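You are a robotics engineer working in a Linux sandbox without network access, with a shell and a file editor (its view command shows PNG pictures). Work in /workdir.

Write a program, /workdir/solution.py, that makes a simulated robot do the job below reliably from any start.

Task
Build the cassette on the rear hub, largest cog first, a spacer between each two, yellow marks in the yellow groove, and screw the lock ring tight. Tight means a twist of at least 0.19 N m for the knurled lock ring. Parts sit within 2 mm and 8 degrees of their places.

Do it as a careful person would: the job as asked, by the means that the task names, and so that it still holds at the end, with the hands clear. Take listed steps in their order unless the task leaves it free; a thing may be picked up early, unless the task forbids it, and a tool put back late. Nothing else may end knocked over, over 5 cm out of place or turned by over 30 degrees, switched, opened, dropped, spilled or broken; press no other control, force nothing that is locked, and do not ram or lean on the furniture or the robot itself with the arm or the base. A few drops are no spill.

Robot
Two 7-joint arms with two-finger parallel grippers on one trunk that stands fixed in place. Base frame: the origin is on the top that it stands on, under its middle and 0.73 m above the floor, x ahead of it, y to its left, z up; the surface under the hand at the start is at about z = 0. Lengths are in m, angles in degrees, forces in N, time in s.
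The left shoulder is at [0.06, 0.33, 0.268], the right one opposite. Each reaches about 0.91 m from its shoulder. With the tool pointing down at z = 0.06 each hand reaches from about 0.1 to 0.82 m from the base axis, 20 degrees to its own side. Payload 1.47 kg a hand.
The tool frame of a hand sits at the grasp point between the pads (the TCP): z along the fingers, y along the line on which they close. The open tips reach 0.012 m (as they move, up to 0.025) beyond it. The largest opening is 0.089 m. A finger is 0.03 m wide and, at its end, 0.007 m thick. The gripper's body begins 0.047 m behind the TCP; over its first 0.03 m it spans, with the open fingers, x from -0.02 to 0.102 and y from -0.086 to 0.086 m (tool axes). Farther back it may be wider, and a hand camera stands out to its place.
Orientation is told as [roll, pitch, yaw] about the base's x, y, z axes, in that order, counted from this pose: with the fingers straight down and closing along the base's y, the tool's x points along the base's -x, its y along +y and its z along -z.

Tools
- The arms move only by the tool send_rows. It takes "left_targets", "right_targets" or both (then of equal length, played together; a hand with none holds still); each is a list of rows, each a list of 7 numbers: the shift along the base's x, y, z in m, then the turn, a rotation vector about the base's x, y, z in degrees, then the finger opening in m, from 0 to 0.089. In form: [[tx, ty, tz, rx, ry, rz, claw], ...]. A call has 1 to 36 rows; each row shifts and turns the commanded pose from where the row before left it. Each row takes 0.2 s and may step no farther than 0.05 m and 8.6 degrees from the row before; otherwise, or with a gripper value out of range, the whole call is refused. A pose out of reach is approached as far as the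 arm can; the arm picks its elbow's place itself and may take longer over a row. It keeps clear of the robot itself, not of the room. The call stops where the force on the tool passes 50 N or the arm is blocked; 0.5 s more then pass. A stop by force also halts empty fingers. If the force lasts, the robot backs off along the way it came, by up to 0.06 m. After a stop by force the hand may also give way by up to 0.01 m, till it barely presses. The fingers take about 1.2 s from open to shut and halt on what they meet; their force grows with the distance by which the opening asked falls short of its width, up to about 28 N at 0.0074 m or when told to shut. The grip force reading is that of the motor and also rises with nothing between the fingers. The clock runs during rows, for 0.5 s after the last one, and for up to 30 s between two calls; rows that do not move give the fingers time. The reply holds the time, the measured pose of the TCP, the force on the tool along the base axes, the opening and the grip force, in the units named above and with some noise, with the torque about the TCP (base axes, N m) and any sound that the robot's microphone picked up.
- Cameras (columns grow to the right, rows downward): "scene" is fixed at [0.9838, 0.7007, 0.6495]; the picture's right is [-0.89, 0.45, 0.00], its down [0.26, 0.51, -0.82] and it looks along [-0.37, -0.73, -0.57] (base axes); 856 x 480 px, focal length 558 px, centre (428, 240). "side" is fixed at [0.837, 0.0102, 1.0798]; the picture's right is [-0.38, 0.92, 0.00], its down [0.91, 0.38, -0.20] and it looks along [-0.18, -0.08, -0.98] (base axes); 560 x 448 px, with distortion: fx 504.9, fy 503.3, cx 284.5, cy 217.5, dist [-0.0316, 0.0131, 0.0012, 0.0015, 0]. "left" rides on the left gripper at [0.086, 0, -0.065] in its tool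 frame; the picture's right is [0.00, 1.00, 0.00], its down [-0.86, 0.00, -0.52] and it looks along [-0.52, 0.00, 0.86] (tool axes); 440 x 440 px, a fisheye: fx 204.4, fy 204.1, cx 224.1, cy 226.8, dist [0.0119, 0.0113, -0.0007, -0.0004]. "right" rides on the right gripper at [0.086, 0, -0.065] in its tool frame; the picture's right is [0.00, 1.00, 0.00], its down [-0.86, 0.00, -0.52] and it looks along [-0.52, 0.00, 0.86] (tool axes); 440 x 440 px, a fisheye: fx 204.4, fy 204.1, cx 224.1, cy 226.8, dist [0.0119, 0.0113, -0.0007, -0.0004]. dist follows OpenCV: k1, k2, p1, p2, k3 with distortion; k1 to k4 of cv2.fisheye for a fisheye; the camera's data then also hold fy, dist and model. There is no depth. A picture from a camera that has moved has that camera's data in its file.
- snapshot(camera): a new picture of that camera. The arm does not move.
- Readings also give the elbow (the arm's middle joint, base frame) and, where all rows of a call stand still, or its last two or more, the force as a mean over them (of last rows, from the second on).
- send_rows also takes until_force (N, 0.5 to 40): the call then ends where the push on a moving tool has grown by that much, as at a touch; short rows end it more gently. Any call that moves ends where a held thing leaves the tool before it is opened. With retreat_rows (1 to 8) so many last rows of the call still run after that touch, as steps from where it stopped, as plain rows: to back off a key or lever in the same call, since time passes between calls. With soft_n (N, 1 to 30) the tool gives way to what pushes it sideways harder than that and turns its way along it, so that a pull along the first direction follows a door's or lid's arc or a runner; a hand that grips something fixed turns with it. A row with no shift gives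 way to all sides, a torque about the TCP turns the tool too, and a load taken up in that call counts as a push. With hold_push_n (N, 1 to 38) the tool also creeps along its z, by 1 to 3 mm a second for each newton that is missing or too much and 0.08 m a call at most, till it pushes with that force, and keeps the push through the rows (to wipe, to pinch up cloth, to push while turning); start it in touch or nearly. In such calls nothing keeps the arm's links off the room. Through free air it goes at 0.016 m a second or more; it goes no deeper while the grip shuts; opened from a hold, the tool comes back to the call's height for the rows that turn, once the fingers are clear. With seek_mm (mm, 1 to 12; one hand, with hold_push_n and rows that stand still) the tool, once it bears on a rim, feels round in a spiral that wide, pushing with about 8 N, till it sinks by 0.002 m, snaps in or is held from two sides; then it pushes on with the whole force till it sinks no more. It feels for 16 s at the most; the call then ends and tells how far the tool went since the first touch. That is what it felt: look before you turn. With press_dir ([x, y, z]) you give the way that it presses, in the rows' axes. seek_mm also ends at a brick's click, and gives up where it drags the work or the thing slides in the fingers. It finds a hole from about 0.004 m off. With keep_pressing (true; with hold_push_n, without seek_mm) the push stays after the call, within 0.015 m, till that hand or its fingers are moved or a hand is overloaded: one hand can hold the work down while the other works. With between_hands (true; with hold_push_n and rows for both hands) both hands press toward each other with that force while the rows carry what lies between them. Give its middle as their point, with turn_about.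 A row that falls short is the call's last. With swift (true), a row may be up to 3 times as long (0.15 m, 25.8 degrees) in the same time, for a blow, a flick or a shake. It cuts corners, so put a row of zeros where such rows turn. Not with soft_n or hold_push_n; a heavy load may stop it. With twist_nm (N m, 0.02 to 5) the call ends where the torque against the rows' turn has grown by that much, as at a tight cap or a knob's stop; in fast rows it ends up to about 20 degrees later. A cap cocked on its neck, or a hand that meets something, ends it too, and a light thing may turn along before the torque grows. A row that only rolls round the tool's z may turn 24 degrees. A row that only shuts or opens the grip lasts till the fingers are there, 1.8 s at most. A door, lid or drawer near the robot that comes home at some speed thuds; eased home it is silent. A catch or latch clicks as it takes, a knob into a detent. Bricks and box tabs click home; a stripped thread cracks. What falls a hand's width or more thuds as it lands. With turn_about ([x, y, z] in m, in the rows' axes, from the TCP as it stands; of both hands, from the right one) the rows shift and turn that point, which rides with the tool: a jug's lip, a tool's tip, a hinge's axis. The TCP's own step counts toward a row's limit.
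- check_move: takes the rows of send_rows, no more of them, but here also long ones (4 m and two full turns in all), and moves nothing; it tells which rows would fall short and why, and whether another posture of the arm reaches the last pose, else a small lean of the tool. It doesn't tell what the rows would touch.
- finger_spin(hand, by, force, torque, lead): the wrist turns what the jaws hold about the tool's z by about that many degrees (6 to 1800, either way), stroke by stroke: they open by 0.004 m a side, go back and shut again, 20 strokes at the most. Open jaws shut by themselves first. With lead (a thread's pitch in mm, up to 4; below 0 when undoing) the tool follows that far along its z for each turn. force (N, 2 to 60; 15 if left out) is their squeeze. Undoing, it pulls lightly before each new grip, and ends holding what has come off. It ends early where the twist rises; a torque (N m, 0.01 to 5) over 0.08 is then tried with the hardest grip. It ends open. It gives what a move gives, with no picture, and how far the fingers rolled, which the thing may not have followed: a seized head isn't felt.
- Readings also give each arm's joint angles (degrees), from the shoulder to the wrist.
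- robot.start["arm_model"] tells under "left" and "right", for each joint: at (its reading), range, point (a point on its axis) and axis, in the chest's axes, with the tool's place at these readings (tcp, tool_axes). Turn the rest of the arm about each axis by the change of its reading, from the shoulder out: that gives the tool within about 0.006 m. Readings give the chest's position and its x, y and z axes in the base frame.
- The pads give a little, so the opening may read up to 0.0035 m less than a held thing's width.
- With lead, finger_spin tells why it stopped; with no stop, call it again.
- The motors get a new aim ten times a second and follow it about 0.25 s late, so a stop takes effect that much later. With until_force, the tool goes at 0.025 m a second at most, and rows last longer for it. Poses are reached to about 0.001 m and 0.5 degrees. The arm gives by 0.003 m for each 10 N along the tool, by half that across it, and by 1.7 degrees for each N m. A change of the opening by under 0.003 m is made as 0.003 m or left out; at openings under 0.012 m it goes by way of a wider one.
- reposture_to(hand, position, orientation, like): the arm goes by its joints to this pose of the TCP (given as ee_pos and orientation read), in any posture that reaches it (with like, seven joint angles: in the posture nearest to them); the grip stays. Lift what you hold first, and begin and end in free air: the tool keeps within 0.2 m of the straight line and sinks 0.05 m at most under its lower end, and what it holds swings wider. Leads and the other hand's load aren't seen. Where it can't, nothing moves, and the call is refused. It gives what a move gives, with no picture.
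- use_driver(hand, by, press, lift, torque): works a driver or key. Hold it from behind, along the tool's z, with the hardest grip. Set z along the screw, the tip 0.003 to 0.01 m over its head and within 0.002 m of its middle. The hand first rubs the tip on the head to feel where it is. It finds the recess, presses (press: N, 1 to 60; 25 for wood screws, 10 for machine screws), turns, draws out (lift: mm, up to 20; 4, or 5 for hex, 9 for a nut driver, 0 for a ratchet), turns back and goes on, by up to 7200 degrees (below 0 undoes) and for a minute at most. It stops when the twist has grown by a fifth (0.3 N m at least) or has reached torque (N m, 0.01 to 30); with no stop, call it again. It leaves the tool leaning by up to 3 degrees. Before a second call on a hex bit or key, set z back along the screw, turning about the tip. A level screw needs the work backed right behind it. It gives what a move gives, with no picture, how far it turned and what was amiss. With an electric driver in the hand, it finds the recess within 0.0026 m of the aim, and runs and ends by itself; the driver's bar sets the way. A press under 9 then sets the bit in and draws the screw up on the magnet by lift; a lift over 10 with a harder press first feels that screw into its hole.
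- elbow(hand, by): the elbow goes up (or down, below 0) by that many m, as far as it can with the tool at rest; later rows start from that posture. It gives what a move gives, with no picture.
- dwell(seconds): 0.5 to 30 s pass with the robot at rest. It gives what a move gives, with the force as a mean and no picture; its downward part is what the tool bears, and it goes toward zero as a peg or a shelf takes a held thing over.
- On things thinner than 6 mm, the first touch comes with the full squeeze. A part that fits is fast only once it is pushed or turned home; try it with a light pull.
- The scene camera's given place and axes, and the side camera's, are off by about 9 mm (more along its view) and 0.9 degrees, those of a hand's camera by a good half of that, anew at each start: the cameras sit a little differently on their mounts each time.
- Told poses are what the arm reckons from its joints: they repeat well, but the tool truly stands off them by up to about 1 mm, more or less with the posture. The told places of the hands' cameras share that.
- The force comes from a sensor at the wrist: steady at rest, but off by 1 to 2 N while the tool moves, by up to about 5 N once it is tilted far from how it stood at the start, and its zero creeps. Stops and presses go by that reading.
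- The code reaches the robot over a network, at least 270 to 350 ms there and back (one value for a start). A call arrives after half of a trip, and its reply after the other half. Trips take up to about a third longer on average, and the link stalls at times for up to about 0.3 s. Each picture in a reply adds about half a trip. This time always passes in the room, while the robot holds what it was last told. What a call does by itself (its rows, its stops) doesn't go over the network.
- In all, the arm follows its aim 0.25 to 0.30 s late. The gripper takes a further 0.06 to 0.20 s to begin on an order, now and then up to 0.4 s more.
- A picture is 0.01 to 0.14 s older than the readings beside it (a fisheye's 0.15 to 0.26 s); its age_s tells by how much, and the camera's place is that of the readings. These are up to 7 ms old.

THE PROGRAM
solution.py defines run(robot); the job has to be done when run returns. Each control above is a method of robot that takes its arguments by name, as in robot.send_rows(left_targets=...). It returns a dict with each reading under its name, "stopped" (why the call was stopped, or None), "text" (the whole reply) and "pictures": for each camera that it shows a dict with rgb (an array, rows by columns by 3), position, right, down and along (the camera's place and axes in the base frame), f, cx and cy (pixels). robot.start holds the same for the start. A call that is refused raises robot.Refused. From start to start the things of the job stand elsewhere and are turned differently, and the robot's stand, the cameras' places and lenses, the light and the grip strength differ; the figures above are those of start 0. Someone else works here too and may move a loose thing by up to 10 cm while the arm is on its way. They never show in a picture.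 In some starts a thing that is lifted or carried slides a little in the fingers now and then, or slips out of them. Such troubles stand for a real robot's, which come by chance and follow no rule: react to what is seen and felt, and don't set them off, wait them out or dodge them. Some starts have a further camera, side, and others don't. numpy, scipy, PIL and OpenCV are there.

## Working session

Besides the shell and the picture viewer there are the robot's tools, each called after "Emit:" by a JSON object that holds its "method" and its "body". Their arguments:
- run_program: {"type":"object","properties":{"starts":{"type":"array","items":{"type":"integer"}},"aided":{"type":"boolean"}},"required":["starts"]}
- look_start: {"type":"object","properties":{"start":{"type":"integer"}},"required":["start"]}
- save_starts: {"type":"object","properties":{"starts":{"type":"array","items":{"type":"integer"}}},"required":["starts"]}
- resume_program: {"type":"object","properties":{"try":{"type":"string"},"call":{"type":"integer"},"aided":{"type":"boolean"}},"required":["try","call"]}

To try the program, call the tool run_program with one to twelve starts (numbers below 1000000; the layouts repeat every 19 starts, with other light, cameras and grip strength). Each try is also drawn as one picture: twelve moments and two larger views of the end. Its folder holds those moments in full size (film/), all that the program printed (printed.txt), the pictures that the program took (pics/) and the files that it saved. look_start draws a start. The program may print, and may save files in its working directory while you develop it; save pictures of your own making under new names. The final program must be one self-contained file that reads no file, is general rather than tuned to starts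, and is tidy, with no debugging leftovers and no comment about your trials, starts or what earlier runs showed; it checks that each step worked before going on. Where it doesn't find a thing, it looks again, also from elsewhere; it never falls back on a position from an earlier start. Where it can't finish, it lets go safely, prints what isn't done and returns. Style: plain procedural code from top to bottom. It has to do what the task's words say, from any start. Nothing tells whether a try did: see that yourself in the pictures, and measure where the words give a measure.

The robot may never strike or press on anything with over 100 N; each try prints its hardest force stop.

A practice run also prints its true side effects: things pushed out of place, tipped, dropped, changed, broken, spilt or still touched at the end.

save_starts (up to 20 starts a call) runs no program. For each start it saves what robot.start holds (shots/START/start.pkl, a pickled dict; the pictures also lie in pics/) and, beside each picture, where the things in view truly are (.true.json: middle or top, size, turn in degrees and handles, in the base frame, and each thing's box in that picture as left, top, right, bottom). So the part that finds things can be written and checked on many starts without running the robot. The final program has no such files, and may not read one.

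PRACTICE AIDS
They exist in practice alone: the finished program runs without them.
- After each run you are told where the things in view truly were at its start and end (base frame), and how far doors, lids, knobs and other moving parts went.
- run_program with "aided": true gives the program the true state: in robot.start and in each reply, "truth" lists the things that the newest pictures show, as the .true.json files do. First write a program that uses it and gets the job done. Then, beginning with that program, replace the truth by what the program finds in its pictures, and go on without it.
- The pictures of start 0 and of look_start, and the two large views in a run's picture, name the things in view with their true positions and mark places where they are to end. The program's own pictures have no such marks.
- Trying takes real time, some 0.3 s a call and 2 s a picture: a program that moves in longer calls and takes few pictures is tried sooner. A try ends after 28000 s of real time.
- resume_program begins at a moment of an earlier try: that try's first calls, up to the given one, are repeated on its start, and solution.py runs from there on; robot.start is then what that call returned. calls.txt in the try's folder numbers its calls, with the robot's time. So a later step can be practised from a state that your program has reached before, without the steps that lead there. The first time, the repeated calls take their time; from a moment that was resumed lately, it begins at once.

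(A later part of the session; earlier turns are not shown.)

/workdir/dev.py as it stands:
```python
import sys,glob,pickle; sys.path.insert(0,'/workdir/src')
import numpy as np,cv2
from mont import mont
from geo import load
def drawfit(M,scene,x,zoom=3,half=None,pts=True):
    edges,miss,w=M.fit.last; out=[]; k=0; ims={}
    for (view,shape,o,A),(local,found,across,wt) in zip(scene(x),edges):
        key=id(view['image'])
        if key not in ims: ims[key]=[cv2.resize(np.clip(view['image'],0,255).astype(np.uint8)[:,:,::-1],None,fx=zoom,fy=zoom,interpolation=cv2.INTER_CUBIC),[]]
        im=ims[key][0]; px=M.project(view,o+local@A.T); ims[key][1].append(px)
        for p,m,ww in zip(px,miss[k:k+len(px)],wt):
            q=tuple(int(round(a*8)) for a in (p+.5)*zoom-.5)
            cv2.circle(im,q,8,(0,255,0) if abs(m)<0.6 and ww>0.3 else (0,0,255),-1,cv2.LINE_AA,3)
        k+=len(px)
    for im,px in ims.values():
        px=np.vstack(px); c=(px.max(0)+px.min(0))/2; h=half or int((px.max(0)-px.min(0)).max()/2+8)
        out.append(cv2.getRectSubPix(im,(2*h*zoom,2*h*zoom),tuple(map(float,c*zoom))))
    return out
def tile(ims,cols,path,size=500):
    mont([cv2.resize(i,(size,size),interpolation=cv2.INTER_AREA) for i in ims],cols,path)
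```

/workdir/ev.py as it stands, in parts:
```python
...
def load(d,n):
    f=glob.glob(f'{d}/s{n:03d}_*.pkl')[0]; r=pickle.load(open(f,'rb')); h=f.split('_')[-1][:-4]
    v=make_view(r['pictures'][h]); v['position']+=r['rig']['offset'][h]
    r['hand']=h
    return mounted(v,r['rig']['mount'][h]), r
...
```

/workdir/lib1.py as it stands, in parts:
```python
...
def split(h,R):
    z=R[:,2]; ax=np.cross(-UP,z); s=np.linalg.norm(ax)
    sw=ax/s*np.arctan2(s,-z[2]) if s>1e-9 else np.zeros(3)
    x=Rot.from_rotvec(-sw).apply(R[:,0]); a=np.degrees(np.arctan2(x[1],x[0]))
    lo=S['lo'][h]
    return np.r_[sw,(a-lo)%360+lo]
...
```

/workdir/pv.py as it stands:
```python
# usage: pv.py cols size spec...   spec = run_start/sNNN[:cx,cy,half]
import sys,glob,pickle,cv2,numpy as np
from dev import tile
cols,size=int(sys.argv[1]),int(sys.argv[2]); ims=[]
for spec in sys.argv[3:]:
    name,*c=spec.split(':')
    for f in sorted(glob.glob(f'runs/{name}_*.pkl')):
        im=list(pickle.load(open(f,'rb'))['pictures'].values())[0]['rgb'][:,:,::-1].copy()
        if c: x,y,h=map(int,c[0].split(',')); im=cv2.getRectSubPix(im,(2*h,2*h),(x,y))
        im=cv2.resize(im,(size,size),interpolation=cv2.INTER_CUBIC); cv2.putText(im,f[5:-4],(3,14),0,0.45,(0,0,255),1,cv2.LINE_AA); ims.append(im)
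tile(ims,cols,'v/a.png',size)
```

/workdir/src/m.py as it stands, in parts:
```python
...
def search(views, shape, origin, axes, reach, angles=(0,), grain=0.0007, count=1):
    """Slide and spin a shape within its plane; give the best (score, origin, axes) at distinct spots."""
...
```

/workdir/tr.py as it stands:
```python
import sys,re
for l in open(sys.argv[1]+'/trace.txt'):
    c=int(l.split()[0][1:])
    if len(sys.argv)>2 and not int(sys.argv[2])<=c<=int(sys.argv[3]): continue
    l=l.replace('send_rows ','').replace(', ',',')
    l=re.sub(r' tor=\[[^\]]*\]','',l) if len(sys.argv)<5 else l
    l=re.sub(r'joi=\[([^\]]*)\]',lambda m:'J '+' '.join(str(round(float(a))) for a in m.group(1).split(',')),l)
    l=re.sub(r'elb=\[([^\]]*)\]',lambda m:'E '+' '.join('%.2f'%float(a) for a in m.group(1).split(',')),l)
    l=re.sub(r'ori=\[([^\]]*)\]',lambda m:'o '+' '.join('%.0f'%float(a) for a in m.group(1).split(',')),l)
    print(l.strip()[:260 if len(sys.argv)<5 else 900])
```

```bash
cd /workdir && grep -n -A14 "TRIAL 2" runs/031_start7/log.txt | cut -c1-260 | tail -9; python3 tr.py runs/031_start7 258 272; echo; python3 tr.py runs/031_start106 254 330 | awk '{print}' | cut -c1-150 | grep -v "for=\[-\?[01]\.[0-9],-\?[01]\.[0-9],-\?[012]\.[0-9]\]"
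```

```text
109-[570s c252 p51] before grip 0.795 [0.46 0.09 0.13] 
110-[574s c253 p51] moved in 0.234 False
111-[576s c254 p51] closed right 0.0421 [ 1.  -0.1  1.1]
112-[578s c255 p51] weight -0.3
113-[581s c256 p51] weight -0.2
114-[582s c257 p51] REGRIP
115-[582s c257 p51] set down right [ 0.58 -0.01  0.  ]
116-[588s c260 p51] MISHAP spacer 7 the right arm was stopped (stopped in row 5 (right hand): the arm was blocked (upper arm on something outside); the commanded pose is now the measured one)
117-[588s c260 p51] set down right [ 0.58 -0.01  0.  ]
c258 right n=1 t=583.3 ee_=[0.4084,0.08,0.2402] o 1 -8 -90 for=[0.1,0.2,0.0] gri=0.0421 fin=27.4 J 23 20 35 92 -17 78 -28 E 0.18 -0.25 0.53
c259 right n=10 t=586.2 ee_=[0.5347,-0.0352,0.2405] o 0 -25 -148 for=[0.0,0.3,0.1] gri=0.0421 fin=27.4 J 24 48 18 45 -11 114 5 E 0.28 -0.21 0.43
c260 right n=5 t=588.0 ee_=[0.5691,-0.0167,0.1292] o -0 -25 -148 for=[-0.1,-0.3,1.2] gri=0.0421 fin=27.5 J 26 61 16 39 -12 106 4 E 0.31 -0.19 0.36 the right upper arm leant on something,up to 67 N | hardest press of base,trunk or arm so far: 64 N | stops so fa
c261 right n=3 t=590.3 ee_=[0.5344,-0.0378,0.2375] o -0 -25 -148 for=[0.3,0.2,0.1] gri=0.0421 fin=26.9 J 24 47 17 47 -10 112 5 E 0.28 -0.22 0.43 the right upper arm leant on something,up to 22 N | hardest press of base,trunk or arm so far: 64 N | stops so far:
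c262 right n=1 t=591.4 ee_=[0.5354,-0.0365,0.2406] o -0 -25 -148 for=[0.6,0.1,0.1] gri=0.0421 fin=26.7 J 24 48 17 45 -10 114 5 E 0.28 -0.21 0.43 hardest press of base,trunk or arm so far: 64 N | stops so far: 1
c263 right n=5 t=593.3 ee_=[0.5736,-0.0144,0.1103] o 0 -24 -148 for=[0.0,0.3,0.0] gri=0.0421 fin=27.8 J 26 63 15 38 -12 104 4 E 0.31 -0.19 0.36 the right upper arm leant on something,up to 51 N | hardest press of base,trunk or arm so far: 64 N | stops so far: 
c264 right n=4 t=595.2 ee_=[0.5344,-0.0382,0.2401] o 0 -24 -148 for=[0.0,0.1,0.6] gri=0.0421 fin=27.5 J 24 45 16 49 -10 111 5 E 0.28 -0.22 0.44 the right upper arm leant on something,up to 6 N | hardest press of base,trunk or arm so far: 64 N | stops so far: 2
c265 right n=1 t=596.3 ee_=[0.5356,-0.0363,0.2398] o 0 -25 -148 for=[0.4,0.2,0.4] gri=0.0421 fin=27.4 J 25 48 16 45 -10 114 5 E 0.28 -0.21 0.43 hardest press of base,trunk or arm so far: 64 N | stops so far: 2
c266 right n=5 t=598.2 ee_=[0.5747,-0.0135,0.1068] o -0 -24 -148 for=[0.5,0.5,3.7] gri=0.0421 fin=27.1 J 27 64 14 37 -11 104 4 E 0.31 -0.19 0.35 the right upper arm leant on something,up to 67 N | hardest press of base,trunk or arm so far: 64 N | stops so far:
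c267 right n=4 t=600.1 ee_=[0.5345,-0.038,0.2387] o -0 -25 -148 for=[0.4,-0.1,0.1] gri=0.0421 fin=27.8 J 25 46 15 47 -9 112 4 E 0.28 -0.21 0.43 hardest press of base,trunk or arm so far: 64 N | stops so far: 3
c268 right n=1 t=601.3 ee_=[0.5357,-0.0361,0.2388] o -0 -25 -148 for=[0.4,0.4,0.1] gri=0.0421 fin=27.5 J 25 47 15 46 -9 113 4 E 0.28 -0.21 0.43 hardest press of base,trunk or arm so far: 64 N | stops so far: 3
c269 right n=5 t=603.3 ee_=[0.5809,-0.009,0.0645] o 0 -25 -148 for=[0.0,-0.2,-0.4] gri=0.0421 fin=27.6 J 30 76 12 21 -11 108 2 E 0.31 -0.17 0.29 hardest press of base,trunk or arm so far: 64 N | stops so far: 3
c270 right n=11 t=604.4 ee_=[0.5811,-0.0086,0.0657] o 0 -25 -148 for=[0.0,0.1,0.0] gri=0.0421 fin=27.6 J 30 76 12 21 -11 108 2 E 0.31 -0.17 0.29 right hand out of reach,approached as far as the arm can: row 1 (row 1: the arm is stretched; short by 0.004 m and 
c271 right n=1 t=605.9 ee_=[0.5812,-0.0086,0.0657] o 0 -25 -148 for=[0.0,0.2,0.0] gri=0.0508 fin=0.0 J 30 76 12 21 -11 108 2 E 0.31 -0.17 0.29 hardest press of base,trunk or arm so far: 64 N | stops so far: 3
c272 right n=13 t=607.2 ee_=[0.5812,-0.0081,0.0691] o 0 -24 -148 for=[-0.3,0.1,0.6] gri=0.0508 fin=0.0 J 30 73 9 26 -8 106 2 E 0.31 -0.18 0.30 right hand out of reach,approached as far as the arm can: row 2 (row 2: the arm is stretched; short by 0.005 m and 0.
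```

```bash
cd /workdir && python3 pv.py 3 440 031_start106/s054 031_start106/s056 031_start106/s060 031_start106/s063 031_start106/s070 031_start106/s071
```

```text
(no output)
```

View /workdir/v/a.png

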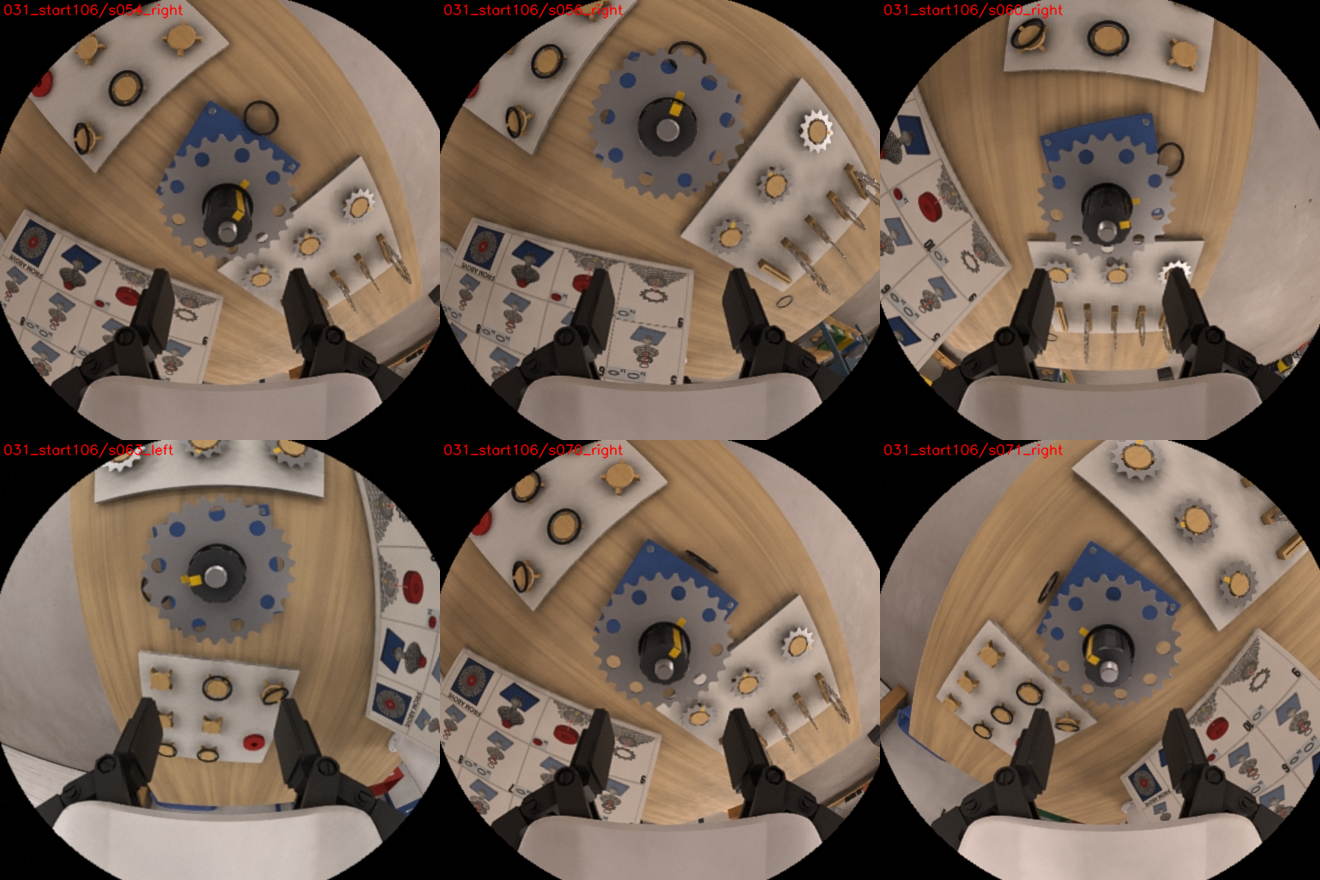

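```bash
cd /workdir && grep -l "leant" runs/*/trace.txt; grep -H "leant" runs/0[12]*/trace.txt | cut -c1-60 | awk -F: '{print $1}' | uniq -c; grep -H -m2 "leant" runs/0[12]*/trace.txt | sed 's/ori=.*joi/joi/' | cut -c1-260 | head -12; python3 - <<'E'
import pickle,numpy as np
s=pickle.load(open('runs/031_start7/start.pkl','rb'))
m=s['arm_model']['right']
print({k:(v if k!='joints' else None) for k,v in m.items()} if isinstance(m,dict) else m)
for j in m.get('joints',[]): print(j)
E
ls shots | head -30
```

```text
runs/010_start0/trace.txt
runs/011_start5/trace.txt
runs/013_start0/trace.txt
runs/013_start4/trace.txt
runs/013_start8/trace.txt
runs/017_start5/trace.txt
runs/018_start20/trace.txt
runs/022_start31/trace.txt
runs/024_start20/trace.txt
runs/025_start50/trace.txt
runs/031_start7/trace.txt
      1 runs/010_start0/trace.txt
      1 runs/011_start5/trace.txt
      1 runs/013_start0/trace.txt
      1 runs/013_start4/trace.txt
      3 runs/013_start8/trace.txt
      1 runs/017_start5/trace.txt
      2 runs/018_start20/trace.txt
      1 runs/022_start31/trace.txt
      2 runs/024_start20/trace.txt
      5 runs/025_start50/trace.txt
runs/010_start0/trace.txt:c14 send_rows left n=22 t=24.8 ee_=[0.5467, 0.0491, 0.1879] joint 7 at its end (1 is at the shoulder); short by 0.0 m and 8.0 degrees) | the left upper arm leant on something, up to 27 N | stops so far: 1 | stopped in row 14 (left han
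runs/011_start5/trace.txt:c35 send_rows left n=23 t=70.2 ee_=[0.5652, 0.2187, 0.2199] joi=[-52.7, 35.6, 42.2, 114.9, 66.9, 79.4, 41.8] elb=[0.2098, 0.469, 0.4841] the left upper arm leant on something, up to 5 N
runs/013_start0/trace.txt:c311 send_rows right n=8 t=653.2 ee_=[0.6184, 0.0928, 0.1798] joi=[51.2, 67.4, -57.2, 31.1, 51.0, 94.3, 176.1] elb=[0.2711, -0.1381, 0.3542] the right upper arm leant on something, up to 30 N
runs/013_start4/trace.txt:c46 send_rows right n=14 t=91.9 ee_=[0.6036, 0.0582, 0.2788] joi=[28.6, 59.1, 39.4, 21.4, -34.9, 104.3, 34.0] elb=[0.2831, -0.17, 0.384] right hand out of reach, approached as far as the arm can: row 14 (row 14: the arm is stretched; 
runs/013_start8/trace.txt:c115 send_rows left n=5 t=246.1 ee_=[0.5912, 0.1179, 0.1083] joi=[-37.1, 54.1, 40.1, 107.6, 69.2, 65.0, 122.2] elb=[0.289, 0.46, 0.4069] the left upper arm leant on something, up to 11 N
runs/013_start8/trace.txt:c116 send_rows left n=3 t=247.7 ee_=[0.5915, 0.1178, 0.1135] joi=[-37.2, 53.4, 40.4, 107.8, 69.4, 65.1, 122.6] elb=[0.287, 0.46, 0.4109] the left upper arm leant on something, up to 14 N
runs/017_start5/trace.txt:c75 send_rows left n=23 t=158.7 ee_=[0.5647, 0.2188, 0.22] joi=[-41.8, 31.3, 29.2, 114.2, 71.7, 85.7, 40.3] elb=[0.2199, 0.4392, 0.4949] the left upper arm leant on something, up to 5 N
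runs/018_start20/trace.txt:c565 send_rows left n=31 t=1253.8 ee_=[0.4809, 0.0295, 0.0707] joi=[100.5, 83.2, -93.0, 110.2, 82.7, 91.2, 173.7] elb=[0.0581, 0.035, 0.3049] the left forearm leant on something, up to 10 N
runs/018_start20/trace.txt:c567 send_rows left n=14 t=1257.3 ee_=[0.4849, 0.0241, 0.0647] joi=[100.7, 80.3, -90.3, 110.5, 82.4, 86.8, 173.8] elb=[0.058, 0.0359, 0.318] the left forearm leant on something, up to 54 N | hardest press of base, trunk or arm so far
runs/022_start31/trace.txt:c30 send_rows right n=11 t=60.7 ee_=[0.6009, -0.3672, 0.1803] joi=[-24.4, 17.5, 22.8, 104.2, -7.7, 60.0, -84.7] elb=[0.1912, -0.367, 0.5329] the right upper arm leant on something, up to 7 N
runs/024_start20/trace.txt:c360 send_rows right n=1 t=639.6 ee_=[0.4413, -0.0179, 0.0709] joi=[114.4, 36.3, -69.6, 146.9, -19.5, -9.9, 71.4] elb=[0.027, -0.138, 0.4931] the right wrist leant on something, up to 17 N | stops so far: 1 | stopped in row 1 (right 
runs/024_start20/trace.txt:c373 send_rows right n=1 t=660.4 ee_=[0.428, 0.0235, 0.0664] joi=[118.0, 43.8, -63.8, 129.3, -2.8, 23.7, 87.0] elb=[-0.001, -0.114, 0.464] the right wrist leant on something, up to 4 N | stops so far: 1
{'at': [63.51, -30.87, -24.93, 120.6, -12.52, 87.95, -137.76], 'range': [[-175.0, 175.0], [-116.0, 118.0], [-175.0, 175.0], [-3.0, 181.0], [-175.0, 175.0], [-95.0, 178.0], [-175.0, 175.0]], 'point': [[0.06, -0.33, 0.0], [0.06, -0.33, 0.0], [-0.0071, -0.4646, 0.2515], [0.031, -0.4379, 0.276], [0.2977, -0.2184, 0.3391], [0.2977, -0.2184, 0.3391], [0.354, -0.1674, 0.2421]], 'axis': [[0.0, 0.0, 1.0], [-0.895, 0.4461, 0.0], [-0.2289, -0.4592, 0.8583], [-0.6502, 0.7283, 0.2163], [0.7401, 0.6715, -0.0364], [-0.672, 0.7406, -0.0004], [-0.0003, -0.0007, -1.0]], 'slides': [False, False, False, False, False, False, False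], 'tcp': [0.354, -0.1675, 0.0923], 'tool_axes': [[-1.0, 0.0004, 0.0003], [0.0004, 1.0, -0.0007], [-0.0003, -0.0007, -1.0]]}
0
1
10
11
12
13
14
15
16
17
18
2
3
4
5
6
7
8
9
```

View /workdir/runs/031_start7/film.png

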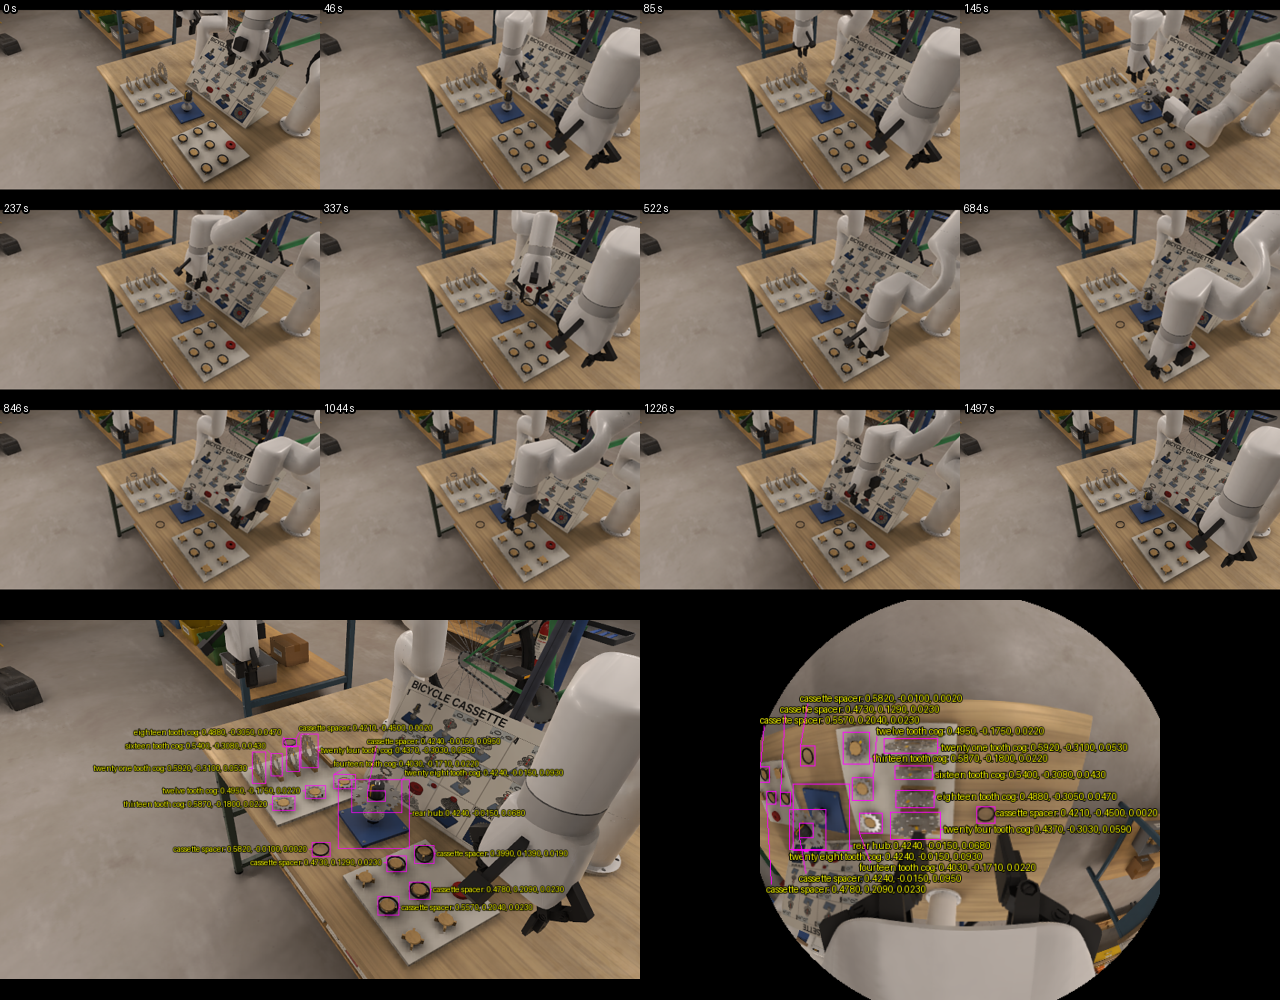

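```bash
cd /workdir && for r in 025_start50 022_start31 017_start5 011_start5; do echo == $r; grep -n "leant" runs/$r/trace.txt | cut -d: -f2- | cut -d' ' -f1 | head -1 | while read c; do c=${c#c}; python3 tr.py runs/$r $((c-2)) $((c+8)) | sed 's/for=[^ ]* //; s/gri=[^ ]* fin=[^ ]* //' | cut -c1-190; done; done 2>&1 | head -60
```

```text
== 025_start50
c38 right n=1 t=69.2 ee_=[0.4993,-0.131,0.22] o -0 0 -180 J -23 4 48 115 -3 62 27 E 0.13 -0.32 0.56
c39 right n=7 t=72.2 ee_=[0.5615,-0.3982,0.2796] o -0 -0 -180 J -36 6 30 102 -3 73 -5 E 0.14 -0.36 0.55
c40 left n=4 t=73.8 ee_=[0.5802,0.2495,0.2791] o -0 -0 180 J -20 11 33 97 -7 74 14 E 0.16 0.34 0.55 the right upper arm leant on something,up to 12 N
c42 left n=4 t=76.0 ee_=[0.5601,0.4001,0.2808] o 0 0 -180 J -31 6 24 102 -2 73 -6 E 0.14 0.35 0.56 the left upper arm leant on something,up to 9 N
c43 right n=11 t=79.8 ee_=[0.3808,-0.3684,0.1807] o 0 -0 -90 J -30 -28 22 150 12 57 -107 E -0.01 -0.27 0.55
c45 right n=4 t=82.7 ee_=[0.5401,-0.3664,0.1805] o -0 0 -90 J -31 6 27 119 -3 56 -92 E 0.14 -0.35 0.56
c47 right n=4 t=85.6 ee_=[0.3866,-0.3158,0.1897] o -0 -0 -93 J -26 -29 27 148 14 59 -97 E -0.02 -0.26 0.55
c48 right n=3 t=87.0 ee_=[0.3869,-0.3167,0.1777] o -0 -0 -93 J -26 -28 27 149 14 57 -97 E -0.01 -0.27 0.55
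== 022_start31
c28 right n=11 t=56.9 ee_=[0.5783,-0.2486,0.2805] o 0 0 -180 J -11 10 22 97 -4 74 12 E 0.16 -0.33 0.55
c30 right n=11 t=60.7 ee_=[0.6009,-0.3672,0.1803] o -0 0 -94 J -24 18 23 104 -8 60 -85 E 0.19 -0.37 0.53 the right upper arm leant on something,up to 7 N
c32 right n=3 t=63.4 ee_=[0.4913,-0.3591,0.1794] o 0 -0 -94 J -27 -4 23 130 2 54 -91 E 0.09 -0.32 0.56
c34 right n=2 t=65.2 ee_=[0.4185,-0.3516,0.1796] o 0 -0 -94 J -25 -19 20 144 8 54 -96 E 0.02 -0.29 0.56
c36 right n=11 t=70.2 ee_=[0.4998,-0.1295,0.2013] o -0 -0 -180 J -23 6 49 117 -5 59 28 E 0.14 -0.32 0.56
c38 right n=1 t=72.2 ee_=[0.4994,-0.1301,0.22] o -0 0 -180 J -23 4 49 115 -3 62 26 E 0.13 -0.32 0.56
== 017_start5
c73 right n=11 t=152.6 ee_=[0.6026,-0.2966,0.1997] o -0 -0 -90 J -18 17 24 102 -8 63 -82 E 0.19 -0.35 0.53
c75 left n=23 t=158.7 ee_=[0.5647,0.2188,0.22] o -54 -90 -32 J -42 31 29 114 72 86 40 E 0.22 0.44 0.49 the left upper arm leant on something,up to 5 N
c76 left n=1 t=160.3 ee_=[0.5647,0.2187,0.22] o -41 -90 -45 J -42 31 29 114 72 86 40 E 0.22 0.44 0.49
c77 right n=3 t=162.7 ee_=[0.6778,-0.2319,0.2109] o 0 -10 -82 J -3 34 22 75 -23 76 -76 E 0.27 -0.32 0.48
c78 right n=1 t=164.5 ee_=[0.6783,-0.2308,0.2097] o 0 -10 -82 J -3 35 22 74 -23 76 -76 E 0.27 -0.32 0.48
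c79 right n=2 t=166.0 ee_=[0.6787,-0.2312,0.1387] o 0 -10 -82 J -5 38 24 81 -26 67 -72 E 0.28 -0.33 0.47
c80 right n=10 t=168.9 ee_=[0.6798,-0.238,0.1] o 0 -10 -82 J -5 41 22 84 -28 62 -71 E 0.29 -0.33 0.46
c81 right n=1 t=170.4 ee_=[0.6797,-0.2378,0.1001] o 0 -10 -82 J -5 41 22 84 -28 62 -71 E 0.29 -0.33 0.46
c82 right n=4 t=172.1 ee_=[0.6802,-0.2376,0.1304] o 0 -10 -82 J -5 38 23 82 -27 65 -73 E 0.28 -0.33 0.47
c83 right n=4 t=173.8 ee_=[0.679,-0.2378,0.2883] o 0 -10 -82 J -2 35 24 61 -23 88 -79 E 0.27 -0.32 0.48
== 011_start5
c33 right n=12 t=64.0 ee_=[0.501,-0.1295,0.199] o 0 -0 -180 J -80 -44 87 113 46 75 -8 E 0.08 -0.12 0.48
c35 left n=23 t=70.2 ee_=[0.5652,0.2187,0.2199] o -143 -90 58 J -53 36 42 115 67 79 42 E 0.21 0.47 0.48 the left upper arm leant on something,up to 5 N
c36 left n=1 t=72.3 ee_=[0.5649,0.2185,0.2197] o -148 -90 64 J -53 36 42 115 67 79 42 E 0.21 0.47 0.48
c37 right n=13 t=75.8 ee_=[0.4721,-0.2573,0.2102] o -0 -10 -82 J -62 -25 70 128 15 62 -99 E 0.05 -0.21 0.54
c38 right n=1 t=78.0 ee_=[0.4722,-0.2574,0.21] o -1 -10 -82 J -62 -25 70 128 15 62 -99 E 0.05 -0.21 0.54
c39 right n=2 t=79.2 ee_=[0.4721,-0.257,0.1644] o -0 -10 -82 J -67 -23 78 133 15 54 -97 E 0.07 -0.21 0.54
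c40 right n=10 t=82.1 ee_=[0.4731,-0.2651,0.1259] o -0 -10 -81 J -76 -20 88 136 13 46 -96 E 0.09 -0.22 0.55
c41 right n=1 t=83.8 ee_=[0.4728,-0.2652,0.1255] o -0 -10 -82 J -76 -20 88 136 13 46 -96 E 0.09 -0.22 0.55
c42 right n=4 t=85.5 ee_=[0.4728,-0.2652,0.1563] o -1 -10 -82 J -70 -21 80 133 14 52 -97 E 0.07 -0.22 0.54
c43 right n=3 t=87.0 ee_=[0.473,-0.2639,0.2897] o -1 -10 -81 J -59 -27 62 118 14 75 -102 E 0.04 -0.21 0.54
```

```bash
cd /workdir && grep "leant" runs/025_start50/trace.txt runs/022_start31/trace.txt | sed 's/ori=.*joi/joi/; s/.*trace.txt://' | cut -c1-230; grep -c . runs/025_start50/trace.txt; grep -E "MISHAP|INJECT" runs/025_start50/log.txt | cut -c1-100; ls runs | awk -F_start '$2%19==12 || $2%19==5' | tr '\n' ' '; ls shots/12 shots/12/pics
```

```text
c40 send_rows left n=4 t=73.8 ee_=[0.5802, 0.2495, 0.2791] joi=[-20.5, 11.3, 32.7, 96.6, -6.7, 74.3, 13.5] elb=[0.1642, 0.339, 0.5472] the right upper arm leant on something, up to 12 N
c42 send_rows left n=4 t=76.0 ee_=[0.5601, 0.4001, 0.2808] joi=[-31.1, 5.7, 24.2, 102.1, -2.2, 72.8, -6.2] elb=[0.137, 0.351, 0.555] the left upper arm leant on something, up to 9 N
c74 send_rows left n=11 t=192.8 ee_=[0.528, 0.0036, 0.201] joi=[0.2, 53.9, 37.4, 58.6, 13.0, 100.6, 14.6] elb=[0.3211, 0.2971, 0.407] the left upper arm leant on something, up to 43 N | hardest press of base, trunk or arm so far: 
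c75 send_rows left n=13 t=196.2 ee_=[0.5605, 0.0241, 0.2342] joi=[8.6, 67.8, 35.6, 23.7, 10.9, 119.5, 18.7] elb=[0.3401, 0.2571, 0.3389] the left upper arm leant on something, up to 38 N | hardest press of base, trunk or arm so fa
c465 send_rows right n=11 t=1078.4 ee_=[0.5598, -0.3996, 0.2799] joi=[-24.7, 5.4, 17.4, 102.2, -1.3, 72.7, -6.9] elb=[0.137, -0.3481, 0.555] the right upper arm leant on something, up to 8 N | hardest press of base, trunk or arm s
c30 send_rows right n=11 t=60.7 ee_=[0.6009, -0.3672, 0.1803] joi=[-24.4, 17.5, 22.8, 104.2, -7.7, 60.0, -84.7] elb=[0.1912, -0.367, 0.5329] the right upper arm leant on something, up to 7 N
497
[104s c54 p18] INJECT right 6 12
[109s c56 p18] MISHAP 28 the part slipped out of the right hand
[193s c74 p23] MISHAP 28 the left arm was stopped (stopped in row 11 (left hand): the arm was blocke
[275s c101 p27] MISHAP 28 it is not in its place
[376s c141 p36] INJECT left 0 6
[381s c143 p36] MISHAP spacer 1 the part slipped out of the left hand
[1115s c483 p92] INJECT at hub [-0.52 -2.78  0.  ]
[1115s c483 p92] MISHAP spacer 6 dropped at hub
[1210s c530 p102] INJECT at hub [ 1.87 -4.08  0.  ]
[1210s c530 p102] MISHAP spacer 7 dropped at hub
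009_start5 011_start5 013_start5 016_start24 016_start5 017_start12 017_start5 022_start31 023_start50 025_start50 028_start100 028_start107 shots/12:
pics
start.pkl

shots/12/pics:
000_left.json
000_left.png
000_left.true.json
000_right.json
000_right.png
000_right.true.json
000_scene.json
000_scene.png
000_scene.true.json
000_side.json
000_side.png
000_side.true.json
```

View /workdir/runs/025_start50/film.png

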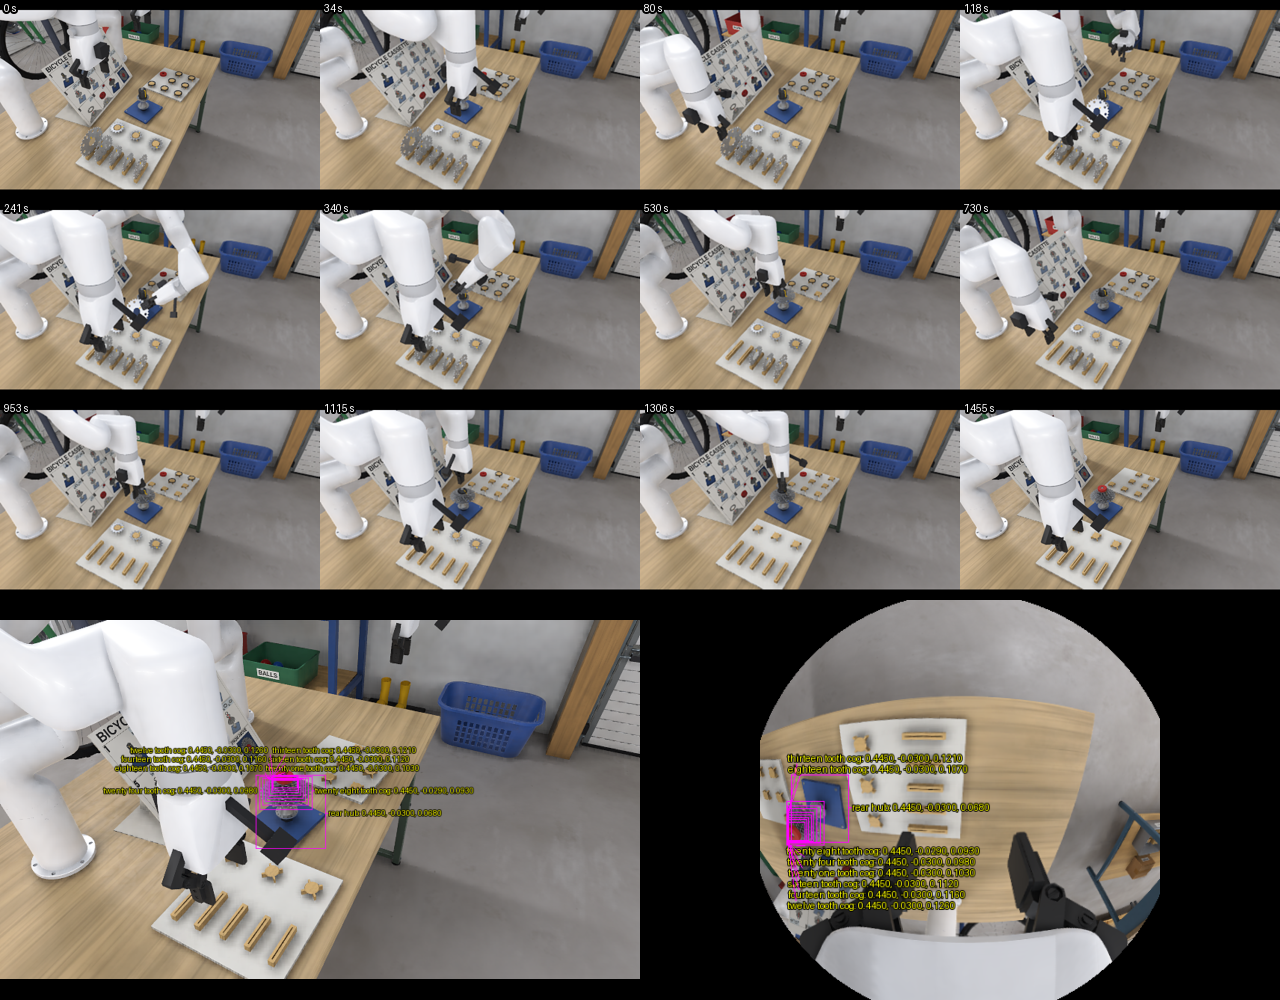

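```bash
cd /workdir && python3 - <<'E'
import glob,re,pickle,numpy as np,collections,json
hub={}
for k in range(19):
    for f in glob.glob(f'shots/{k}/pics/000_scene.true.json'):
        t=json.load(open(f)); t=t if isinstance(t,list) else t.get('things',t)
        hub[k]=[x['centre'] for x in t if x['name']=='rear hub'][0]
rows=collections.defaultdict(list)
for f in sorted(glob.glob('runs/02[0-9]_*/trace.txt')+glob.glob('runs/03*_*/trace.txt')):
    lay=int(f.split('start')[1].split('/')[0])%19
    for l in open(f):
        m=re.search(r'(left|right) n=.*joi=\[([^\]]*)\] elb=\[([^\]]*)\]',l)
        if m:
            j=np.array(m.group(2).split(','),float);e=np.array(m.group(3).split(','),float)
            rows[lay,m.group(1)].append((e[2],j[0],j[1],j[2],e[1],'leant' in l,f[5:-10],l.split()[0]))
for lay in sorted(hub,key=lambda k:hub[k][0]):
    out=f'{lay:2d} hub {hub[lay][0]:.2f} {hub[lay][1]:+.2f} '
    for h in('left','right'):
        r=sorted(rows[lay,h])
        if r: out+=f'| {h} n{len(r):4d} low {r[0][0]:.2f} J{r[0][1]:.0f},{r[0][2]:.0f},{r[0][3]:.0f} {r[0][6]} p5 {r[len(r)//20][0]:.2f} '
    print(out)
E
```

```text
 7 hub 0.42 -0.01 | left n1389 low 0.40 J7,54,12 030_start7 p5 0.50 | right n 995 low 0.29 J30,76,12 031_start7 p5 0.46 
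12 hub 0.45 -0.03 | left n 837 low 0.34 J9,68,36 025_start50 p5 0.49 | right n 597 low 0.40 J11,52,2 023_start50 p5 0.52 
 6 hub 0.52 +0.08 | left n 252 low 0.46 J-26,41,20 022_start44 p5 0.48 | right n 170 low 0.44 J6,45,13 022_start44 p5 0.49 
18 hub 0.54 +0.01 | left n 774 low 0.39 J-3,56,25 022_start37 p5 0.46 | right n 470 low 0.38 J27,61,38 025_start56 p5 0.46 
 0 hub 0.54 +0.05 
10 hub 0.55 +0.10 | left n 684 low 0.40 J9,53,8 023_start48 p5 0.45 | right n 452 low 0.39 J8,57,23 022_start29 p5 0.43 
16 hub 0.55 -0.03 | left n1033 low 0.41 J1,52,1 025_start54 p5 0.45 | right n 807 low 0.38 J22,60,34 022_start35 p5 0.45 
13 hub 0.55 +0.03 | left n 491 low 0.40 J-4,54,22 022_start32 p5 0.45 | right n 838 low 0.28 J26,83,-61 024_start51 p5 0.35 
11 hub 0.56 -0.01 | left n1779 low 0.35 J5,64,24 031_start106 p5 0.41 | right n1988 low 0.30 J20,73,18 023_start49 p5 0.38 
15 hub 0.57 +0.08 | left n 548 low 0.40 J-12,54,8 022_start34 p5 0.45 | right n 381 low 0.40 J-2,54,17 022_start34 p5 0.44 
 3 hub 0.57 +0.02 | left n 724 low 0.36 J-5,63,10 030_start3 p5 0.45 | right n 474 low 0.38 J21,60,34 030_start3 p5 0.42 
 2 hub 0.57 -0.04 | left n 901 low 0.41 J-3,52,33 026_start59 p5 0.44 | right n 768 low 0.40 J-12,54,21 025_start59 p5 0.49 
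 5 hub 0.57 +0.08 
 1 hub 0.58 +0.14 | left n1652 low 0.39 J20,56,21 023_start20 p5 0.44 | right n1708 low 0.30 J-78,77,58 020_start20 p5 0.41 
14 hub 0.59 +0.09 | left n1213 low 0.40 J-8,55,20 022_start33 p5 0.44 | right n1274 low 0.25 J-73,96,106 024_start52 p5 0.34 
 8 hub 0.59 +0.07 | left n 276 low 0.35 J38,63,8 023_start46 p5 0.44 | right n 218 low 0.35 J20,66,36 023_start46 p5 0.43 
17 hub 0.59 +0.08 | left n1208 low 0.40 J-1,56,32 025_start55 p5 0.44 | right n 952 low 0.33 J-0,70,43 022_start36 p5 0.37 
 9 hub 0.60 +0.08 | left n1810 low 0.36 J-2,61,-11 031_start104 p5 0.44 | right n 554 low 0.37 J42,61,-24 023_start47 p5 0.42 
 4 hub 0.61 +0.07 | left n 314 low 0.40 J-16,53,16 026_start61 p5 0.43 | right n 173 low 0.41 J18,53,38 026_start61 p5 0.42 
```

```bash
cd /workdir && python3 - <<'E'
import glob,pickle
last=None
for f in sorted(glob.glob('runs/031_start106/s*.pkl')):
    r=pickle.load(open(f,'rb'))
    if 'truth' not in r: continue
    z=[(t['centre'][2],t['tilt']) for t in r['truth'] if t['name'].startswith('twenty eight')]
    if z and z!=last: print(f,z,r['state']['clock'] if 'state' in r else ''); last=z
E
grep -n -A22 "TRIAL 2" runs/031_start106/log.txt | cut -c1-130; python3 tr.py runs/031_start106 318 330 | cut -c1-170
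```

```text
runs/031_start106/s001_left.pkl [(0.067, 90)] 13.2
runs/031_start106/s019_left.pkl [(0.215, 90)] 103.1
runs/031_start106/s020_right.pkl [(0.143, 0)] 132.0
runs/031_start106/s021_right.pkl [(0.093, 0)] 158.1
runs/031_start106/s070_right.pkl [(0.097, 10)] 780.5
runs/031_start106/start.pkl [(0.067, 90)] 
115:[607s c260 p53] TRIAL 2 spacer 5 plate [0.64 0.01 0.02]
116-[622s c268 p56] hub 0.983 [-0.62 -0.17 -0.  ]
117-[622s c268 p56] hung 0.263 [ 10.78   4.23 113.27] 67.61
118-[633s c274 p58] find spacer 5 0.419 [ 1.63 -1.03 -5.62] 0.506
119-[633s c274 p58]   seed spacer 5 [641.08  10.62   2.  ] 0.639 [641.58  10.47   6.92] 15.68
120-[633s c274 p58] FOUND [641.58  10.47   6.92] 15.68
121-[633s c274 p58] grip left -20.28 -91.46 32.85 41.60
122-[637s c275 p58] elbow 0.394 [  4.4  55.6  25.3  47.4  11.   87.9 -75.8]
123-[644s c277 p59] before grip 0.967 [-0.19 -0.02  0.08] 
124-[648s c278 p59] moved in 6.67 True
125-[648s c278 p59] MISHAP spacer 5 the fingers met something beside the part
126-[670s c288 p62] hub 1.00 [-0.44  0.06 -0.  ]
127-[670s c288 p62] hung 0.272 [  9.49   2.92 115.5 ] 60.62
128-[682s c294 p64] find spacer 5 0.618 [-0.48  0.25  0.18] 16.42
129-[682s c294 p64]   seed spacer 5 [640.38  10.47   2.  ] 0.686 [641.64  10.67   8.98] 23.49
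130-[682s c294 p64] FOUND [641.64  10.67   8.98] 23.49
131-[682s c294 p64] grip left -4.11 0.399 7.05 41.60
132-[688s c295 p64] elbow 0.47 [22.4 37.2  6.  72.6  1.3 65.4 26.7]
133-[695s c297 p65] before grip 0.789 [-0.29 -0.62  0.14] 
134-[699s c298 p65] moved in -0.566 False
135-[701s c299 p65] closed left 0.0422 [0.4 0.6 0.3]
136-[704s c300 p65] weight -0.1
137-[706s c301 p65] weight -0.3
c319 left n=13 t=747.2 ee_=[0.6639,0.2923,0.0402] o 0 -0 170 for=[0.2,0.8,0.4] gri=0.0555 fin=0.0 J 9 39 -6 94 6 48 -10 E 0.28 0.30 0.46
c320 left n=1 t=749.4 ee_=[0.6641,0.2922,0.0407] o 0 -0 170 for=[0.2,0.5,0.6] gri=0.0414 fin=27.3 J 9 39 -6 94 6 48 -10 E 0.28 0.30 0.46
c321 left n=7 t=751.7 ee_=[0.6641,0.292,0.0656] o 0 -0 170 for=[0.0,0.7,0.1] gri=0.0414 fin=27.3 J 9 37 -7 93 5 50 -10 E 0.28 0.30 0.47
c322 left n=7 t=754.0 ee_=[0.6641,0.2922,0.091] o 0 -0 170 for=[-0.1,0.6,0.0] gri=0.0414 fin=27.5 J 9 35 -7 92 5 54 -10 E 0.27 0.30 0.48
c323 left n=3 t=755.6 ee_=[0.6636,0.293,0.1904] o 0 -0 170 for=[0.0,0.6,0.2] gri=0.0414 fin=27.4 J 9 28 -7 85 4 67 -9 E 0.24 0.31 0.50
c324 left n=7 t=757.8 ee_=[0.6355,0.0043,0.2005] o 0 -0 -165 for=[0.1,0.8,1.0] gri=0.0414 fin=27.7 J 33 42 -7 61 5 77 42 E 0.26 0.21 0.45
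c325 left n=17 t=763.1 ee_=[0.6355,0.0055,0.1007] o 0 -0 -166 for=[0.2,0.9,0.2] gri=0.0414 fin=27.3 J 33 46 -6 72 5 63 41 E 0.27 0.20 0.44 stopped in row 12 (left hand): 
c326 left n=1 t=764.5 ee_=[0.6356,0.0056,0.1009] o 0 -0 -166 for=[0.3,0.8,0.4] gri=0.0533 fin=0.0 J 33 46 -6 72 5 63 41 E 0.27 0.20 0.44
c327 left n=13 t=768.0 ee_=[0.6348,0.0056,0.1509] o 0 -0 -166 for=[-0.3,0.9,0.5] gri=0.0533 fin=0.0 J 33 43 -6 68 5 69 42 E 0.26 0.20 0.45
c328 left n=1 t=769.2 ee_=[0.6351,0.0061,0.1798] o 0 -0 -166 for=[-0.1,0.6,0.5] gri=0.0533 fin=0.1 J 33 42 -6 65 4 74 42 E 0.26 0.21 0.45
c329 left n=13 t=772.6 ee_=[0.6354,0.0055,0.2291] o 0 -0 -166 for=[0.3,0.4,0.4] gri=0.0533 fin=0.1 J 33 42 -6 57 4 82 42 E 0.26 0.21 0.45
c330 left n=9 t=775.3 ee_=[0.5592,0.4001,0.2798] o 0 0 180 for=[-0.4,0.8,0.4] gri=0.0533 fin=0.0 J 8 5 -17 102 2 72 -9 E 0.14 0.33 0.55
```

```bash
cd /workdir && cat ev.py | head -40; grep -A14 "TRIAL 3" runs/031_start106/log.txt | cut -c1-140
```

```text
import sys,glob,re,pickle,time
sys.path.insert(0,'src')
from m import *
import m
from dev import tile
np.set_printoptions(precision=2,suppress=True,linewidth=200)
def load(d,n):
    f=glob.glob(f'{d}/s{n:03d}_*.pkl')[0]; r=pickle.load(open(f,'rb')); h=f.split('_')[-1][:-4]
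    v=make_view(r['pictures'][h]); v['position']+=r['rig']['offset'][h]
    r['hand']=h
    return mounted(v,r['rig']['mount'][h]), r
def draw(v,r,items,c,half,size=800):
    im=r['pictures'][r['hand']]['rgb'][:,:,::-1].copy()
    s=size/(2*half); M=np.array([[s,0,size/2-s*c[0]],[0,s,size/2-s*c[1]]])
    im=cv2.warpAffine(im,M,(size,size),flags=cv2.INTER_CUBIC)
    for shape,o,a,col in items:
        for p in project(v,o+shape[:,:3]@a.T): cv2.circle(im,tuple(np.rint(M@np.r_[p,1]).astype(int)),1,col,-1)
    return im
if __name__=='__main__':
    d='runs/029_start104'; ims=[]
    for n,part in ((107,12),(96,13)):
        v,r=load(d,n); rig.update(r['rig']); rig['reading']=r['state']; h=r['hand']
        o,a=carried(h,rig['grasp'][h])
        q,s,sa=match([v],part,o,a,0.008,15,0.001,3); print(q,o*1e3,s*1e3,[t for t in r['truth'] if t['name'].startswith({12:'twelve',13:'thirteen'}[part])], pose(h), rig['hub'])
        c=project(v,s); ims+=[draw(v,r,[],c,90,600),draw(v,r,[(COGS[part],s,sa,(0,0,255))],c,90,600)]
    v,r=load(d,108); c=project(v,at_height(rig['hub'],0.128)); ims+=[draw(v,r,[],c,70,600)]
    tile(ims,3,'v/a.png',600)
[769s c328 p69] TRIAL 3 spacer 6 plate [0.64 0.01 0.02]
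[788s c337 p72] hub 0.983 [-0.53 -0.41 -0.  ]
[788s c337 p72] hung 0.25 [  6.89   9.32 112.62] 66.17
[800s c343 p74] find spacer 6 0.103 [-5.9   0.64 -1.42] 0.0492
[800s c343 p74]   seed spacer 6 [564.25 -11.23  98.  ] 0.468 [564.49 -11.77  99.56] 8.73
[800s c343 p74]   seed spacer 6 [584.65 -10.03 122.  ] 0.214 [584.7  -12.19 130.67] 54.43
[800s c343 p74]   seed spacer 6 [587.05  51.17 126.  ] 0.197 [587.07  57.3  133.83] 21.42
[800s c343 p74]   seed spacer 6 [590.65  70.37 114.  ] 0.196 [583.51  82.08 110.94] 33.22
[812s c347 p76]   seed spacer 6 [564.25 -11.23  98.  ] 0.478 [564.24 -11.64  99.15] 9.53
[812s c347 p76]   seed spacer 6 [584.65 -10.03 122.  ] 0.203 [583.44 -13.89 128.72] 52.31
[812s c347 p76]   seed spacer 6 [620.65  57.17 134.  ] 0.173 [620.74  63.35 137.24] 31.23
[812s c347 p76]   seed spacer 6 [591.85 -72.43  50.  ] 0.135 [592.28 -71.12  52.91] 10.45
[823s c351 p78]   seed spacer 6 [628.4 -76.8  42. ] 0.168 [624.71 -76.79  45.06] 44.58
[823s c351 p78]   seed spacer 6 [618.8 -61.2  94. ] 0.141 [612.53 -63.17 104.91] 65.49
[823s c351 p78]   seed spacer 6 [620.   -1.2  42. ] 0.165 [619.47  -0.55  42.57] 32.68
```

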